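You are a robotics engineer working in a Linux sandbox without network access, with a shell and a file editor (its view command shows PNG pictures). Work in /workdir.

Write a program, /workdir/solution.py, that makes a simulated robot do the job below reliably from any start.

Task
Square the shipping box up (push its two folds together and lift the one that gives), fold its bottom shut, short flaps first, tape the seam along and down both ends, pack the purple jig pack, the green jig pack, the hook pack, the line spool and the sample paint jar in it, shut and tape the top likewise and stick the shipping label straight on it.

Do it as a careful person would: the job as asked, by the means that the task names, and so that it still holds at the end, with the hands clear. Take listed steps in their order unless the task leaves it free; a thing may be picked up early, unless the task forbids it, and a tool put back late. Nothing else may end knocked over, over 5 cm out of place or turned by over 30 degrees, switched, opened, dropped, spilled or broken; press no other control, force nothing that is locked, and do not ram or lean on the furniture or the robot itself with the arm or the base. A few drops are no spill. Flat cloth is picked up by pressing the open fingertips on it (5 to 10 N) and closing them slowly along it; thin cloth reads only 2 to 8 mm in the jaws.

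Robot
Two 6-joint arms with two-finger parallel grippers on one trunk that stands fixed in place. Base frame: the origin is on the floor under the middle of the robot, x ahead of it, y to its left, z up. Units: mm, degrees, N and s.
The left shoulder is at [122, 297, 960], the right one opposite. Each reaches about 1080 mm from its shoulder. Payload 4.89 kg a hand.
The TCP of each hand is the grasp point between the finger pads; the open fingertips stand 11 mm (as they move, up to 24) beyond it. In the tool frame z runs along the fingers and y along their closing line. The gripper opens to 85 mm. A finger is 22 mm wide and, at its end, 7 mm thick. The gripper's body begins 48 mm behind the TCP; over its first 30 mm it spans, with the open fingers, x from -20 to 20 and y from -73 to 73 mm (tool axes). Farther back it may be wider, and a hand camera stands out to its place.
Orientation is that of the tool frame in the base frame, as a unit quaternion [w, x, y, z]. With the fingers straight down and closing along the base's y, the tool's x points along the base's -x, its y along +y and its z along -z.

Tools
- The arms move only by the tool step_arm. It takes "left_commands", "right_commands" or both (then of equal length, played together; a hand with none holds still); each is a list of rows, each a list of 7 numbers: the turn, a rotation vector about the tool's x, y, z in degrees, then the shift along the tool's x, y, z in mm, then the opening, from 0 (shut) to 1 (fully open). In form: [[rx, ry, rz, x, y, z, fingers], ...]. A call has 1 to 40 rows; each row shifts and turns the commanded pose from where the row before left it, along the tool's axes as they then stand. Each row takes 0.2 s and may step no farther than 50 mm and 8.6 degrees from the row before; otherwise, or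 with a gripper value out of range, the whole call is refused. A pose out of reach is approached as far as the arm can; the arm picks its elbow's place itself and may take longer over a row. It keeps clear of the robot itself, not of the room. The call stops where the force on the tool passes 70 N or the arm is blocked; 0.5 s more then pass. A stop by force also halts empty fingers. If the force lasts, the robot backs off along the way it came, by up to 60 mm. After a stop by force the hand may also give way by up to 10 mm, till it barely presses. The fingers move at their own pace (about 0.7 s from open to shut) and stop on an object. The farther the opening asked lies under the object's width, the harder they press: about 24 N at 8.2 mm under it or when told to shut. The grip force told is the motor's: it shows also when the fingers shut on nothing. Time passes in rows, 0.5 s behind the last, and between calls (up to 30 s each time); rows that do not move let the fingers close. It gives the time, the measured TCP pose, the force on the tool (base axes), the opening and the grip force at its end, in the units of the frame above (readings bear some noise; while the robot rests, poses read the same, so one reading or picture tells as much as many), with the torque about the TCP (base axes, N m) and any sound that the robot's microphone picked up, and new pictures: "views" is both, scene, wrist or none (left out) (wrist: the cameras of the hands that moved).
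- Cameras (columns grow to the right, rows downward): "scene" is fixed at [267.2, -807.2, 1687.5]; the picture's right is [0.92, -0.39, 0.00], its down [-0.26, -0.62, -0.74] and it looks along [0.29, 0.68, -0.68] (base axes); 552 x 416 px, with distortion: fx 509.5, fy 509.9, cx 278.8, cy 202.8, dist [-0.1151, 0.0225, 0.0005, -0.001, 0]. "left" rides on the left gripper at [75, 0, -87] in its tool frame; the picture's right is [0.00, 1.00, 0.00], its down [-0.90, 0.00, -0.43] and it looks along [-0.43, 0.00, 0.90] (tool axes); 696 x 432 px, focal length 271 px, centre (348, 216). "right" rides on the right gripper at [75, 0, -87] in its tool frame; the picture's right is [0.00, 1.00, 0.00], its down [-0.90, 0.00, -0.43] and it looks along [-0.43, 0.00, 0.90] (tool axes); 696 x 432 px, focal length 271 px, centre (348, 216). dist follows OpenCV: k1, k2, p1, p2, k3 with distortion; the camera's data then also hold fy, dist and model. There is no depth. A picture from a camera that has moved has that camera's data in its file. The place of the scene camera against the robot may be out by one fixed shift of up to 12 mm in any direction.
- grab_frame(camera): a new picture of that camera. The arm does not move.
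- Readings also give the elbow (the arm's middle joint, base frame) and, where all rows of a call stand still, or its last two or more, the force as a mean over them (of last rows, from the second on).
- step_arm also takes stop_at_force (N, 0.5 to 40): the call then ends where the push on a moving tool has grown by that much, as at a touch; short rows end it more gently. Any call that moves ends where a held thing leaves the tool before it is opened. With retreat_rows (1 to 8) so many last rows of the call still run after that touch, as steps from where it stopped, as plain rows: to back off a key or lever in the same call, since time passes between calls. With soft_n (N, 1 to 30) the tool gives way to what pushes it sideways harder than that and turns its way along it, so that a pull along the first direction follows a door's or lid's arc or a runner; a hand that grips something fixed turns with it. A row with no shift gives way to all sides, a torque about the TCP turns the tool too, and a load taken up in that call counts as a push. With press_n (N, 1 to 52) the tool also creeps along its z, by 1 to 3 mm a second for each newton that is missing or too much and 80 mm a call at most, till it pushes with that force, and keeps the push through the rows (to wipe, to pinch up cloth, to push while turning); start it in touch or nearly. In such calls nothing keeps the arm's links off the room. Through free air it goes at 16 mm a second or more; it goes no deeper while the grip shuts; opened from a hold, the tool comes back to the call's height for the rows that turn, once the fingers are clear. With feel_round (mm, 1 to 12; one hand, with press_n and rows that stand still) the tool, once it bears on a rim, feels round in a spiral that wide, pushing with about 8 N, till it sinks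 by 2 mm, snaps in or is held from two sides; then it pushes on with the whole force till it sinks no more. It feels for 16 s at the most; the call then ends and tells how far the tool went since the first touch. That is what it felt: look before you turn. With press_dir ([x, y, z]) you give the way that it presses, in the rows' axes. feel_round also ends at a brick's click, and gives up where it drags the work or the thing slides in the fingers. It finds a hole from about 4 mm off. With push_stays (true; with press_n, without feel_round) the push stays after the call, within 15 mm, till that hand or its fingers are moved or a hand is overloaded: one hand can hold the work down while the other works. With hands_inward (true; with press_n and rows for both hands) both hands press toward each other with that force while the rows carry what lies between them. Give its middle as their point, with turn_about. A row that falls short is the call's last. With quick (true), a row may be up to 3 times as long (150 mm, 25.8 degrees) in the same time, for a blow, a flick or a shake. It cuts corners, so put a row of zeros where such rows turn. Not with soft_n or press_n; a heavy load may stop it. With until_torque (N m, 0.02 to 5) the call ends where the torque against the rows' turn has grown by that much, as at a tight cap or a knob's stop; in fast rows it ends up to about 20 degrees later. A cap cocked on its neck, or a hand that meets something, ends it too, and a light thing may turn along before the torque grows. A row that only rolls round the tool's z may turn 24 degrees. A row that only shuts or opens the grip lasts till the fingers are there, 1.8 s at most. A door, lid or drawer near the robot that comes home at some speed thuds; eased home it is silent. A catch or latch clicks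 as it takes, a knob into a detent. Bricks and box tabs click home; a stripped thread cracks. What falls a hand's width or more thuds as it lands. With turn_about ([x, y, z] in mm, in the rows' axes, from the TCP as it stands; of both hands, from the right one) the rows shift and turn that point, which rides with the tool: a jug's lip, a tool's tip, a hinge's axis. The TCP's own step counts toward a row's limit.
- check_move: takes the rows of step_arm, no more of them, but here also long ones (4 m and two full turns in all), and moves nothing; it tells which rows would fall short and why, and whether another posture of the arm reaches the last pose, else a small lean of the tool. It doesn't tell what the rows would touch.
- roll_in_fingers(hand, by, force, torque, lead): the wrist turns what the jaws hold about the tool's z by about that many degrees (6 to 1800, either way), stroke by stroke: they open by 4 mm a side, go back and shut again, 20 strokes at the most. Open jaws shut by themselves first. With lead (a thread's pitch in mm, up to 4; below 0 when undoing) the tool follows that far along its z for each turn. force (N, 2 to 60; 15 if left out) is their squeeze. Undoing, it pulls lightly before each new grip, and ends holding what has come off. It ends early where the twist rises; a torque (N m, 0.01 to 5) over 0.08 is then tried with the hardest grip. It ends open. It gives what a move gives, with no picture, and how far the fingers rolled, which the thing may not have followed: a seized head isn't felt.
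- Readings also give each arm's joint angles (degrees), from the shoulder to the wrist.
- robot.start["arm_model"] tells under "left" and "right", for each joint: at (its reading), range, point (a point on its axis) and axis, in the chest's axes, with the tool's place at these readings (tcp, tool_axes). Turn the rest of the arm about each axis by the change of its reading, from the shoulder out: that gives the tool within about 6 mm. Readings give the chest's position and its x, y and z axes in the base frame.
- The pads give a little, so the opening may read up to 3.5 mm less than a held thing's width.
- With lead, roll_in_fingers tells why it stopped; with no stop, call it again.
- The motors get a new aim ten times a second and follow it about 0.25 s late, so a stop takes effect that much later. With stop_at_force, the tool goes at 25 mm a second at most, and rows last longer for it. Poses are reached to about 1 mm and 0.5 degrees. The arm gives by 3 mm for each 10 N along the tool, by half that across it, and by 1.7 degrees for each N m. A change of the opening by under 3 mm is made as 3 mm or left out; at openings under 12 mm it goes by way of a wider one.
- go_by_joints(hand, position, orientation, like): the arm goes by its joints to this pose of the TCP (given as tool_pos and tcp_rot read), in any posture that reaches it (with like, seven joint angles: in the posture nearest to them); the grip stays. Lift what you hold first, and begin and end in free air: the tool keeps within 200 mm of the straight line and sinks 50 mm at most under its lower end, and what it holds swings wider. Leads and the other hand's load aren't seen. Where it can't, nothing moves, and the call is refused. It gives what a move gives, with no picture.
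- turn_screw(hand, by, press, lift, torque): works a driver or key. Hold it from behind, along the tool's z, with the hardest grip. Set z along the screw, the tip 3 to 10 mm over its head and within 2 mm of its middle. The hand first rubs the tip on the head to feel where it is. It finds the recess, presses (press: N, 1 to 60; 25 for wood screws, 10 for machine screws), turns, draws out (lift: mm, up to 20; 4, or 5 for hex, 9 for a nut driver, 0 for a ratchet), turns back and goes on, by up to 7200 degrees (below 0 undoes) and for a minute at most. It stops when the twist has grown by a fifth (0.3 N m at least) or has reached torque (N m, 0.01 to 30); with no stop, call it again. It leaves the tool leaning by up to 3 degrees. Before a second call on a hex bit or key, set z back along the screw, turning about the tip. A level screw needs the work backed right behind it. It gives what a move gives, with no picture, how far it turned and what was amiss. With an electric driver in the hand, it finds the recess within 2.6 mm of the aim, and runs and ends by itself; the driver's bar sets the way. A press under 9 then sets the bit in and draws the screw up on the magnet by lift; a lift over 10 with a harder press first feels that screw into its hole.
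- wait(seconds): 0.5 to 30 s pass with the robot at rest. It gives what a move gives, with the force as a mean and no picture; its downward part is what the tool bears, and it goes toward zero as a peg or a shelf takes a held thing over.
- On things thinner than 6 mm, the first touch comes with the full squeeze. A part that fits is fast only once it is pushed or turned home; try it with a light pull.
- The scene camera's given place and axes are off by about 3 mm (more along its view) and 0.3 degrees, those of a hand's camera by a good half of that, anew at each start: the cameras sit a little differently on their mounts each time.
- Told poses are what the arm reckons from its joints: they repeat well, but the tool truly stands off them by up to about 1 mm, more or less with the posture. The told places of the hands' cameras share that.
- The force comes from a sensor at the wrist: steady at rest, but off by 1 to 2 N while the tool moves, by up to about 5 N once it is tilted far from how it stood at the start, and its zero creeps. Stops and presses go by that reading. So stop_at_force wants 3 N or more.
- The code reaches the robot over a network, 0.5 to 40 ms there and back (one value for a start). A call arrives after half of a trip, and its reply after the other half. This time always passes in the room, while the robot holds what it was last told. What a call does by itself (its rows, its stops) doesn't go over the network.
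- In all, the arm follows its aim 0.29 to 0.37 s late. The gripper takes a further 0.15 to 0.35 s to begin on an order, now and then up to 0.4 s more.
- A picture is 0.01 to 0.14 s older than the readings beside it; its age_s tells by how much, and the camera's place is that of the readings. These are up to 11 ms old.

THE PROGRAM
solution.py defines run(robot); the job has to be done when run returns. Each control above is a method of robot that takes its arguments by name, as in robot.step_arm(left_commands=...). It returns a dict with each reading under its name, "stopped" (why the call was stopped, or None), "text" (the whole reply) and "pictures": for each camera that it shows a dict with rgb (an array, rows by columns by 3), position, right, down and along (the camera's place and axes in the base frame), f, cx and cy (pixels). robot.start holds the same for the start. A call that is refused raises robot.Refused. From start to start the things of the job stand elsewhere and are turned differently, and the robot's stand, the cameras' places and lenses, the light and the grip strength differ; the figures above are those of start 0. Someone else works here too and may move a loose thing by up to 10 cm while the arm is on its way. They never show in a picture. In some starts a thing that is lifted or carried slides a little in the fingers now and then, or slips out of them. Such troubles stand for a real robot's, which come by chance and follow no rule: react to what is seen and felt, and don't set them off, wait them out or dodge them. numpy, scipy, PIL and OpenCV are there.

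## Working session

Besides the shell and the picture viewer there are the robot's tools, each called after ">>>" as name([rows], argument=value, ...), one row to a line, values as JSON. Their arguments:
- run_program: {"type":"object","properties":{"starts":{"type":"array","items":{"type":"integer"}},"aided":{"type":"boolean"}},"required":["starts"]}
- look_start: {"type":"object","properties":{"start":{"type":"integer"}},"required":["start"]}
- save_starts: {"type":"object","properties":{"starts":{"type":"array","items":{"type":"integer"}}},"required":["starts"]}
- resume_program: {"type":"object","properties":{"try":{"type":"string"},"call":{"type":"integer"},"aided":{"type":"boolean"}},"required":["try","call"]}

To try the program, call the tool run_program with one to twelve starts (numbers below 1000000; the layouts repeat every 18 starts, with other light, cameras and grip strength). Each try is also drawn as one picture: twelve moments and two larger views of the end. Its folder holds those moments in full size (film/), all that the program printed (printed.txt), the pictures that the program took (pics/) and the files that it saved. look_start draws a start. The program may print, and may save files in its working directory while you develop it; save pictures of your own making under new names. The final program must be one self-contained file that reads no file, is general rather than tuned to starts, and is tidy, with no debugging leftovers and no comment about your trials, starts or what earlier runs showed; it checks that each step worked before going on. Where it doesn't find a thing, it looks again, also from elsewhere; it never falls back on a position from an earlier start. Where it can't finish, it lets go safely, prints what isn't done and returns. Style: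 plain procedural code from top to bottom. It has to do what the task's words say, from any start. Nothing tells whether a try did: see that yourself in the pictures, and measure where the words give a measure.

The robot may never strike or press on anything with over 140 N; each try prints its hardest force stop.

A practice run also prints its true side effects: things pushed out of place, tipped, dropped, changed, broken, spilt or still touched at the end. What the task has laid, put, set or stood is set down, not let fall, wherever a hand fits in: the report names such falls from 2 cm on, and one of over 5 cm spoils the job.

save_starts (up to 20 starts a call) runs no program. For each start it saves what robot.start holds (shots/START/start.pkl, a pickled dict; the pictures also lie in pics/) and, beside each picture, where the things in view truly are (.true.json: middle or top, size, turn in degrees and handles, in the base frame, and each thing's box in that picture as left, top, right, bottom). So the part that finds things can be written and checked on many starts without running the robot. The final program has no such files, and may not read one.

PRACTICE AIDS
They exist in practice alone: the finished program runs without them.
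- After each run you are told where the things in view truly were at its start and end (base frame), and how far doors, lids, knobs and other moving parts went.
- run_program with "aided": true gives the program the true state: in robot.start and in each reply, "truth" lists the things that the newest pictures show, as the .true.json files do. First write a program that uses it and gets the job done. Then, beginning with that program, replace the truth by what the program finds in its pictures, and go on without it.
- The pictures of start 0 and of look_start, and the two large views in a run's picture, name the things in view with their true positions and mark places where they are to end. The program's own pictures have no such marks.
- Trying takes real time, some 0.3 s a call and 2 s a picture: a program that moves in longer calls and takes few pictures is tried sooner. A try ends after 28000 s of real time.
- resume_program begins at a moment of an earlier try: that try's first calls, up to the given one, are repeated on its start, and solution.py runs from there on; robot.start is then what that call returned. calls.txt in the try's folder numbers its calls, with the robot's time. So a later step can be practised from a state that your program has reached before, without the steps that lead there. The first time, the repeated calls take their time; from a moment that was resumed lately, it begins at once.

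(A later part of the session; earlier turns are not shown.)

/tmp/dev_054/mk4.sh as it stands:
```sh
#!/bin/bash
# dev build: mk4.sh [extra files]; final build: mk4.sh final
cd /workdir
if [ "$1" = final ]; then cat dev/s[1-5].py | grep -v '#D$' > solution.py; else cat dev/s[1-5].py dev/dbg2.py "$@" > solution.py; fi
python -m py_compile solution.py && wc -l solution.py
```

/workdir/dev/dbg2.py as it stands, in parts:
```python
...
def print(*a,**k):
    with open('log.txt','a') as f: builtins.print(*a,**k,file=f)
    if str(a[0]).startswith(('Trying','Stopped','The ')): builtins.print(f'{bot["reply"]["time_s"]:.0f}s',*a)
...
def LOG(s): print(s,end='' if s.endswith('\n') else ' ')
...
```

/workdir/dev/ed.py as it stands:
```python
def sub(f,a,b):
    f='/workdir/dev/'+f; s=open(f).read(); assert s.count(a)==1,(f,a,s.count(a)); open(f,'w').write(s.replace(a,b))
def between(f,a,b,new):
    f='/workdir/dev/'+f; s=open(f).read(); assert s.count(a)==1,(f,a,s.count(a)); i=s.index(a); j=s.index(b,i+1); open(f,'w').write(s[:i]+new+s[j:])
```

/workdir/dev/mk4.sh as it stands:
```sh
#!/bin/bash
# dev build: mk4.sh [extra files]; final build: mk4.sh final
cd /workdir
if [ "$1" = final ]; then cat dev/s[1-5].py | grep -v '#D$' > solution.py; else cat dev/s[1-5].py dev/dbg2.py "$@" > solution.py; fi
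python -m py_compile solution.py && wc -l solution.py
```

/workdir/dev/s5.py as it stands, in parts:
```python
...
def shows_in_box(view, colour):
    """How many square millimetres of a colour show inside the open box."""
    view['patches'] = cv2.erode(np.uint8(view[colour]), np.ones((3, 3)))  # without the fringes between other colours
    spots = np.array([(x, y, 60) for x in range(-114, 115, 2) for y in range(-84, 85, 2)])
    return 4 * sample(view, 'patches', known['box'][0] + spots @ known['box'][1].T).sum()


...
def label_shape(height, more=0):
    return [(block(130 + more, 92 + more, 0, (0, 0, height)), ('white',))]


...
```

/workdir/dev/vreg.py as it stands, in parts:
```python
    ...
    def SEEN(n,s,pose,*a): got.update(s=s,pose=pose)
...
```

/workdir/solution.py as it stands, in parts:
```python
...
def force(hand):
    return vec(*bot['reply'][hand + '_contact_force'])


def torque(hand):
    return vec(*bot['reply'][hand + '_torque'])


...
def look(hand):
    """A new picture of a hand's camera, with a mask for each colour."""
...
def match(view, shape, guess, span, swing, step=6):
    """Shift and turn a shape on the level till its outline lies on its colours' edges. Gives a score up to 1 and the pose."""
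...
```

```bash
cd /workdir && sed -n 850,1274p solution.py
```

```text
def brace_box(top):
    """Move the left hand off the seam, to press on the box's left edge."""
    brace = within(top, touching(vec(-20, 84, 0), rot(X, -30) @ rot(Z, -90) @ DOWN, (11, 0, HALF_OPEN_TIP)))
    if close_to(aim('left'), brace, 20, 10):
        return
    nudge('left', 45 * Z)
    travel(left=[shifted(aim('left'), top[1] @ (110 * Y)), shifted(brace, 35 * Z), shifted(brace, 8 * Z)])
    free = force('left')
    go('left', shifted(brace, -7 * Z), step=4)
    press('left', -Z, 20, free, 2.4)


def lay_strip(height):
    if aim('left')[0][2] > TABLE + height + 32:
        brace_box(shifted(known['box'], height * Z))
    take_gun()
    press('left', -Z, 20, np.zeros(3), 2.5)  # a stop of the other arm ends this push
    box = spot_box(look('left'), height, 27, 0.28)
    if box:  # from so close, only a part of it shows, so the picture counts for little unless the box has slid
        known['box'] = blend(known['box'], box, 0.3 if close_to(known['box'], box, 14, 4) else 1)
    try:
        roll_tape(shifted(known['box'], height * Z))
    except Trouble:
        if 'right' in bot['holding']:
            go('right', [shifted(aim('right'), vec(0, aside, 115)) for aside in (0, -200)], step=25)
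            persist(put_gun_back, ['right'])
        raise


def bare_stretches(height):
    """Where no strip stands out from the card, seen from before and from behind the box."""
    top, _ = find_box(height)
    lines = {'seam': np.linspace((-110, 0, 0), (110, 0, 0), 20), 'near end': np.linspace((-124, 0, -10), (-124, 0, -42), 20),
             'far end': np.linspace((124, 0, -10), (124, 0, -42), 20)}
    shown = dict.fromkeys(lines, False)
    for end, pose in (('near end', (vec(-130, 0, 70), DOWN)), ('far end', (vec(150, 0, 60), rot(Y, -25) @ rot(Z, -150) @ DOWN))):
        travel(left=within(top, pose))
        view = look('left')
        for part in ('seam', end):
            spots = lines[part] + np.outer((-8, -42, 42), Y)[:, None]
            strip, *beside = sample(view, 'saturation', top[0] + spots @ top[1].T)
            shown[part] |= np.abs(strip - beside).min(axis=0) > 0.035
    return [part for part in lines if shown[part].mean() < 0.35]


def tape_seam(height):
    """Tape the flaps that the left hand holds shut, and put the gun back. Its place is remembered till it is there."""
    for _ in range(2):
        persist(lambda: lay_strip(height), ['right'], 5)
        nudge('left', 60 * Z)
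        try:
            persist(put_gun_back, ['right'], 4)
            del known['gun']
        except Trouble as trouble:
            if 'right' in bot['holding']:
                raise
            print(f'Going on, though {trouble}.')
            back_off('right')
        park('right')
        bare = bare_stretches(height)
        if not bare:
            return
        print(f'No tape shows on the {" and the ".join(bare)}.')
    raise Trouble('the tape does not hold all along')


# ---------------------------------------------------------------- turning the box over

def quarter_turn(box, goal, below, ahead):
    """Tip the box away from the robot between both hands; `below` and `ahead` are its reaches from its walls' middle."""
    def hands(angle, off, lift=0):
        point, axes = blend(box, goal, angle / 90)
        middle = point + (below * cos(angle) + ahead * sin(angle) + lift) * Z, axes @ rot(Y, angle + 15)
        return {hand: within(middle, touching(side * (HALF_WIDTH + 2 + off) * Y,
                                              frame(vec(cos(35), -side * sin(35), 0), side * Y), (-11, 0, 18)))
                for hand, side in zip(HANDS, (1, -1))}

    def both(poses, **options):
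        move(**{hand: [pose[hand] for pose in poses] for hand in HANDS}, **options)

    fingers(left=0.7, right=0.7)
    travel(**hands(0, 30, 50))
    both([hands(0, 12)])
    free = squeeze(box)
    both([hands(0, -5)], step=3)
    if squeeze(box) - free < 4:
        raise Trouble('the box was not between the hands')
    both([hands(a, -5, 10 * min(1, a / 10)) for a in steps(0, 90, 18)])
    both([hands(90, -5, -1)], step=3)
    held = squeeze(goal)
    both([hands(90, 8)], step=3)
    if held - squeeze(goal) < 3:
        raise Trouble('the box slipped from between the hands')
    both([hands(90, 30, 10)])


def turn_over():
    travel(left=shifted(aim('left'), 170 * Y))
    quarter_turn(known['box'], WORKPLACE, 137, 124)
    quarter_turn(WORKPLACE, WORKPLACE, 124, 47)
    known['box'] = WORKPLACE
    move(**{hand: shifted(aim(hand), 190 * Z) for hand in HANDS})
    park('right')


# ---------------------------------------------------------------- packing

GOODS = {  # the hand on its side of the table, its colour and its shape
    'purple jig pack': ('left', 'purple', [(block(95, 50, 28), ('purple', 'white'))]),
    'green jig pack': ('left', 'green', [(block(95, 50, 28), ('green', 'white'))]),
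    'hook pack': ('right', 'yellow', [(block(70, 42, 24), ('yellow', 'white'))]),
    'line spool': ('right', 'blue', [(drum(54, 24), ('blue', 'white'))]),
    'sample paint jar': ('left', 'red', [(drum(48, 55), ('red', 'white')), (drum(48, 14, (0, 0, 41)), ('red',))]),
}
OVER_FLAPS = TABLE + HALF_SHUT_HEIGHT + 46  # a height at which a hand is clear of the open box
STACKS, CORNERS = [(33, -18), (-33, -18)], [(33, 52), (-33, 52)]  # where the TCP can go in the box
HAND_SPOTS = np.array([(x, side * y, z) for x, y, z in ((0, 45, 0), (15, 68, -45), (-15, 68, -45), (95, 15, -90), (-60, 15, -90))
                       for side in (-1, 1)])


def resting(shape, axes):
    """A shape turned onto another of its sides."""
    body = shape[0][0] @ axes.T
    foot = vec(*body.mean(axis=0)[:2], body[:, 2].min())
    return [(corners @ axes.T - foot, colours) for corners, colours in shape]


def spot_good(view, name):
    """The pose and the size of one of the goods as it lies outside the box."""
    _, colour, shape = GOODS[name]
    sides = [np.eye(3), rot(X, 90), rot(Z, 90) @ rot(Y, 90)][:3 if len(shape[0][0]) == 8 else 2]
    best, found = 0.38, None
    for point in blobs(view, colour, TABLE + 25):
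        for number, side in enumerate(sides):
            lying = resting(shape, side)
            score, pose = match(view, lying, on_table(*point[:2]), 30, 180)
            if score - 0.06 * number > best and room([pose[0] + 20 * Z]) > 0:
                best, found = score - 0.06 * number, (pose, np.ptp(lying[0][0], axis=0))
    return found


def room(points):
    """How far these points keep from the box and, once that is found, from the label feeder."""
    tall = [(known['box'], vec(125, 95, 190))]
    if 'label' in known:
        tall.append((shifted(known['label'], known['label'][1] @ (6 * X)), vec(75, 62, 80)))
    return min((np.abs((points - point) @ axes) - half).max(axis=1).min() for (point, axes), half in tall)


def hand_spots(pose):
    return pose[0] + HAND_SPOTS @ pose[1].T


def handiest(hand, poses):
    """The pose that leaves the hand most room and suits the arm best."""
    def merit(pose):
        reach = wrist(hand, at_height(pose, 990)[0], pose[1][:, 2])[1]
        roll = abs(wrist_roll(hand, pose))
        return min(room(hand_spots(pose)), 25) + 3 * min(reach, 0) - 0.05 * roll - 100 * (roll > 168)

    return max(poses, key=merit)


def plan_packing(thing, size, levels):
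    """Choose the place in the box and the grip in the thing's frame. Gives also the poses that take it so."""
    length, width, height = size
    places = sorted(STACKS, key=levels.get) + (CORNERS if length < 75 else [])
    place = next((place for place in places if levels[place] + height < 80), None)
    if place is None:
        raise Trouble('there is no room left in the box')
    if place in CORNERS:
        held = max(28, height - 12) * Z, DOWN @ rot(Y, -22)
    else:
        held = vec(-10 if length > 75 else 0, 0, max(24, height - 12)), DOWN
    yaws = range(0, 360, 20 if abs(length - width) < 2 else 180)
    return place, held, [within(turned(thing, yaw), held) for yaw in yaws]


def reach_round(hand, take, size):
    """Lower the open hand round a thing. Where something is in its way, gives on which side."""
    tightest = min(hand_spots(take), key=lambda spot: room([spot]))
    if room([tightest]) < 6:
        return tightest - take[0]
    fingers(**{hand: (size[1] + 22) / 85})
    go(hand, at_height(take, aim(hand)[0][2]))
    free = torque(hand)
    if go(hand, take, step=5, stop_at_force=6) and tool(hand)[0][2] > take[0][2] + 6:
        nudge(hand, -2 * Z)
        side = np.cross(Z, torque(hand) - free)
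        return side


def slide_aside(hand, thing, size, side):
    """Draw a thing over the table with the fingertips, away from that side."""
    away = -unit(side * (X + Y) + 1e-6 * X)
    on_top = handiest(hand, [touching(thing[0] + size[2] * Z, rot(np.cross(Z, away), lean) @ rot(Z, yaw) @ DOWN, (0, 0, SHUT_TIP))
                             for yaw in range(0, 360, 30) for lean in (0, 20)])
    travel(**{hand: [raised(hand, OVER_FLAPS), at_height(on_top, OVER_FLAPS)]})
    grip(**{hand: 0})
    free = force(hand)
    go(hand, shifted(on_top, -4 * Z), step=5, stop_at_force=4)
    if not close_to(tool(hand), on_top, 10, 10):
        raise Trouble(f'something is in the way of the {hand} hand')
    press(hand, -Z, 5, free, 3)
    nudge(hand, 28 * away, step=5)


def take_good(name, levels):
    hand = GOODS[name][0]
    thing, size = find(hand, name, lambda view: spot_good(view, name))
    for _ in range(7):
        over = handiest(hand, plan_packing(thing, size, levels)[2])
        over = shifted(over, 100 * Z) if room([over[0]]) > 115 else at_height(over, OVER_FLAPS)
        if not close_to(aim(hand), over, 15, 90):
            go(hand, raised(hand, OVER_FLAPS))
            fingers(**{hand: 1})
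            travel(**{hand: at_height(over, OVER_FLAPS)})
        travel(**{hand: over})
        found = spot_good(look(hand), name)
        if found is None:
            raise Trouble(f'the {name} was lost from sight')
        thing, size = found
        place, held, takes = plan_packing(thing, size, levels)
        take = min(takes, key=lambda pose: np.linalg.norm(turn_between(pose[1], over[1])))
        if close_to(at_height(take, over[0][2]), over, 15, 15):
            side = reach_round(hand, take, size)
            if side is None:
                pinch(hand, name, size[1], size[1] - 4)  # a full grip would crush a pack
                return place, held, size
            slide_aside(hand, thing, size, side)
    raise Trouble(f'the hand finds no room round the {name}')


def lay_in_box(name, levels):
    hand = GOODS[name][0]
    place, held, (_, width, height) = take_good(name, levels)
    take = aim(hand)
    point, axes = within(known['box'], (vec(*place, 0), rot(Z, 90 if place in CORNERS else -90)))
    put = point + held[0][2] * Z, axes @ held[1]
    inside = shifted(put, 85 * Z)
    outside = shifted(put, known['box'][1] @ vec(-max(0, place[0]), 0, HALF_SHUT_HEIGHT + 24))
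    lifted = at_height(take, outside[0][2])
    travel(**{hand: [lifted, outside]}, step=30)
    go(hand, inside, step=20)
    if go(hand, shifted(put, -2 * Z), step=4, stop_at_force=4):
        go(hand, shifted(put, -2 * Z), step=3, stop_at_force=6)  # on past a mere graze
    levels[place] = tool(hand)[0][2] - put[0][2] + height
    if levels[place] > 84:
        travel(**{hand: [raised(hand, inside[0][2]), outside, lifted, shifted(take, 20 * Z)]}, step=25)
        go(hand, take, step=4, stop_at_force=4)
        raise Trouble(f'something is in the way of the {name}')
    grip(**{hand: (width + 10) / 85})
    go(hand, [inside, outside], step=25)


def shows_in_box(view, colour):
    """How many square millimetres of a colour show inside the open box."""
    view['patches'] = cv2.erode(np.uint8(view[colour]), np.ones((3, 3)))  # without the fringes between other colours
    spots = np.array([(x, y, 60) for x in range(-114, 115, 2) for y in range(-84, 85, 2)])
    return 4 * sample(view, 'patches', known['box'][0] + spots @ known['box'][1].T).sum()


def in_box(name):
    hand, colour, _ = GOODS[name]
    over = within(known['box'], (vec(-10, -18, 0), rot(Z, -90) @ DOWN))
    go(hand, raised(hand, OVER_FLAPS))
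    fingers(**{hand: 1})
    travel(**{hand: at_height(over, OVER_FLAPS)})
    area = shows_in_box(look(hand), colour)
    return area > 90


def pack(name, levels):
    hand = GOODS[name][0]
    for _ in range(5):
        try:
            lay_in_box(name, levels)
            why = f'the {name} is not to be seen in the box'
        except Trouble as trouble:
            why = trouble
            back_off(hand)
        if in_box(name):
            return
        print(f'Trying again, as {why}.')
        park(*HANDS)
        find_box(HALF_SHUT_HEIGHT)
        park('left')
    raise Trouble(f'the {name} could not be put in the box')


def pack_goods():
    persist(lambda: bring_to_workplace(HALF_SHUT_HEIGHT), ['left'])
    known['label'] = find('left', 'label', spot_label)
    levels = dict.fromkeys(STACKS + CORNERS, 8)
    for name, (hand, _, _) in GOODS.items():
        park(*(other for other in HANDS if other != hand))
        pack(name, levels)


# ---------------------------------------------------------------- labelling
# A label's frame lies in its middle, with x from the barcode end to the other.

FEEDER_HEIGHT = 75


def label_shape(height, more=0):
    return [(block(130 + more, 92 + more, 0, (0, 0, height)), ('white',))]


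def match_label(view, height, guess, span):
    """A score, and the frame on the table under the label, whose white looks larger in a blurred picture."""
    _, rough = match(view, label_shape(height, 2), guess, span, 50, 8)
    score, label = max((match(view, label_shape(height, more), rough, 9, 4, 2.7) for more in (-2, 0, 2, 4, 6, 8)),
                       key=lambda found: found[0])
    return score, label


def spot_label(view):
    score, label = match_label(view, FEEDER_HEIGHT, on_table(890, 510), 190)
    return label if score > 0.5 else None


def label_grip(label, slope, ahead=0, up=0):
    """The left hand's pinch on the label's near end, with the fingers sloping down."""
    return within(label, touching(vec(ahead - 50, 0, up), rot(Y, slope) @ frame(X, Y), (0, 0, SHUT_TIP)))


def take_label():
    label = find('left', 'label', spot_label)
    for _ in range(4):
        travel(left=within(label, (vec(-45, 0, FEEDER_HEIGHT + 115), rot(Y, -10) @ DOWN)))
        before, label = label, spot_label(look('left'))
        if label is None:
            break
        if close_to(before, label, 15, 4):
            label = shifted(label, FEEDER_HEIGHT * Z)
            fingers(left=0.25)
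            travel(left=[label_grip(label, 20, -70, 110), label_grip(label, 20, -30)])
            if go('left', label_grip(label, 20), step=5, stop_at_force=8):
                raise Trouble('a finger ran into the label feeder')
            grip(left=0)
            peel = [label_grip(label, 20, ahead, up) for ahead, up in ((-2, 15), (-15, 45), (-40, 110))]
            go('left', peel, step=8)
            view = look('left')
            spots = label[0] + np.array([(x, y, 0) for x in range(-30, 51, 10) for y in range(-35, 36, 10)]) @ label[1].T
            if sample(view, 'white', spots).mean() > 0.5:
                raise Trouble('the label stayed on its feeder')
            return
    raise Trouble('the label was lost from sight')


def stick_label():
    def dab(along, z, tip=SHUT_TIP):
        return within(place, touching(vec(along, 0, z), rot(Y, -8) @ DOWN, (0, 0, tip)))

    def hold(z):
        return within(place, touching(vec(20, 0, z), rot(X, 20) @ rot(Z, 80) @ DOWN, (0, 0, SHUT_TIP)))

    top, _ = find_box(SHUT_HEIGHT)
    place = shifted(top, top[1] @ (-43 * Y))
    persist(take_label, ['left'])
    travel(left=[label_grip(place, 20, 28, 115), label_grip(place, 20, 28, 80)], step=25)
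    go('left', [label_grip(place, *way) for way in ((20, 28, 70), (22, 11, 47), (27, 3, 27), (32, 2, 16))], step=5)
    fingers(right=0)
    travel(right=[shifted(hold(60), vec(0, -120, 60)), hold(40), hold(8)])
    free = force('right')
    go('right', hold(-1), step=4)
    press('right', -Z, 8, free, 2.5)
    fingers(left=0.17)
    go('left', label_grip(place, 32, 2, 19))
    go('left', [label_grip(place, 32, -30, 26), label_grip(place, 32, -100, 70)], step=6)
    go('right', hold(30))
    park('left')
    for opening, tip in ((0, SHUT_TIP), (0.7, 18)):
        fingers(right=opening)
        for along in (50, 17, -17, -50):
            go('right', [dab(along, 20, tip), dab(along, -3, tip)], step=8)
            go('right', dab(along, 20, tip))
    park('right')
    top, view = find_box(SHUT_HEIGHT)
    wanted = shifted(known['box'], top[1] @ (-43 * Y))
    score, label = match_label(view, SHUT_HEIGHT, wanted, 40)
    if score < 0.3 or not close_to(label, wanted, 20, 5):
        raise Trouble('the label does not lie straight on the box')


# ---------------------------------------------------------------- the job

JOBS = [
    ('squaring the box', square_box),
    ('shutting the bottom', shut_bottom),
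    ('taping the bottom', lambda: tape_seam(HALF_SHUT_HEIGHT)),
    ('turning the box over', turn_over),
    ('packing', pack_goods),
    ('shutting the top', shut_top),
    ('taping the top', lambda: tape_seam(SHUT_HEIGHT)),
    ('labelling', stick_label),
]


def let_go():
    """Set down what the hands still hold, and draw them back."""
    try:
        for hand in list(bot['holding']):
            go(hand, at_height(aim(hand), TABLE + 20), step=5, stop_at_force=4)
        back_off(*HANDS)
    except (Trouble, bot['robot'].Refused) as trouble:
        print(f'The hands could not be drawn back, as {trouble}.')


def run(robot):
    connect(robot)
    for number, (_, job) in enumerate(JOBS):
        try:
            job()
        except (Trouble, robot.Refused) as trouble:
            print(f'Stopped, as {trouble}. Not done: {", ".join(name for name, _ in JOBS[number:])}.')
            let_go()
            return
    park(*HANDS)
    print('The box is packed, taped and labelled.')
    if 'gun' in known:
        print('Not done: putting the tape gun back.')
```

```bash
cd /workdir && grep -n -A4 "side = np.cross(Z, torque" dev/s5.py; grep -n -A4 "area = shows_in_box" dev/s5.py; grep -n -B1 -A5 "score, label = max((match" dev/s5.py; python -m pyflakes solution.py 2>&1 | head; python - <<'E'
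import re,ast
src=open('/workdir/solution.py').read()
t=ast.parse(src)
names=[]
for n in t.body:
    if isinstance(n,(ast.FunctionDef,ast.ClassDef)): names.append(n.name)
    elif isinstance(n,ast.Assign):
        for x in ast.walk(n.targets[0]):
            if isinstance(x,ast.Name): names.append(x.id)
for n in names:
    if len(re.findall(r'\b'+n+r'\b',src))<2: print('unused',n)
E
```

```text
89:        side = np.cross(Z, torque(hand) - free)
90-        LOG(f'touch {force(hand).round()} {(100 * side).round()}\n')  #D
91-        return side
92-
93-
173:    area = shows_in_box(look(hand), colour)
174-    LOG(f'area {area:.0f}\n')  #D
175-    return area > 90
176-
177-
218-    _, rough = match(view, label_shape(height, 2), guess, span, 50, 8)
219:    score, label = max((match(view, label_shape(height, more), rough, 9, 4, 2.7) for more in (-2, 0, 2, 4, 6, 8)),
220-                       key=lambda found: found[0])
221-    SEEN('shipping label', score, label, view, label_shape(height))  #D
222-    return score, label
223-
224-
python3.13: No module named pyflakes
```

```bash
cd /workdir && python - <<'E'
exec(open('dev/ed.py').read())
sub('s5.py',"""        side = np.cross(Z, torque(hand) - free)
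        LOG(f'touch {force(hand).round()} {(100 * side).round()}\\n')  #D
        return side
""","""        return np.cross(Z, torque(hand) - free)
""")
sub('s5.py',"""    area = shows_in_box(look(hand), colour)
    LOG(f'area {area:.0f}\\n')  #D
    return area > 90
""","""    return shows_in_box(look(hand), colour) > 90
""")
sub('s5.py',"""    score, label = max((match(view, label_shape(height, more), rough, 9, 4, 2.7) for more in (-2, 0, 2, 4, 6, 8)),
                       key=lambda found: found[0])
    SEEN('shipping label', score, label, view, label_shape(height))  #D
    return score, label
""","""    return max((match(view, label_shape(height, more), rough, 9, 4, 2.7) for more in (-2, 0, 2, 4, 6, 8)),
               key=lambda found: found[0])
""")
E
dev/mk4.sh final && cp dev/s[1-5].py dev/bak/ && cp solution.py dev/bak/solution_final1.py && md5sum solution.py && grep -n "LOG\|SEEN\|open(" solution.py
```

```text
1271 solution.py
84e80069301fc9383b771f312b1c06b9  solution.py
```

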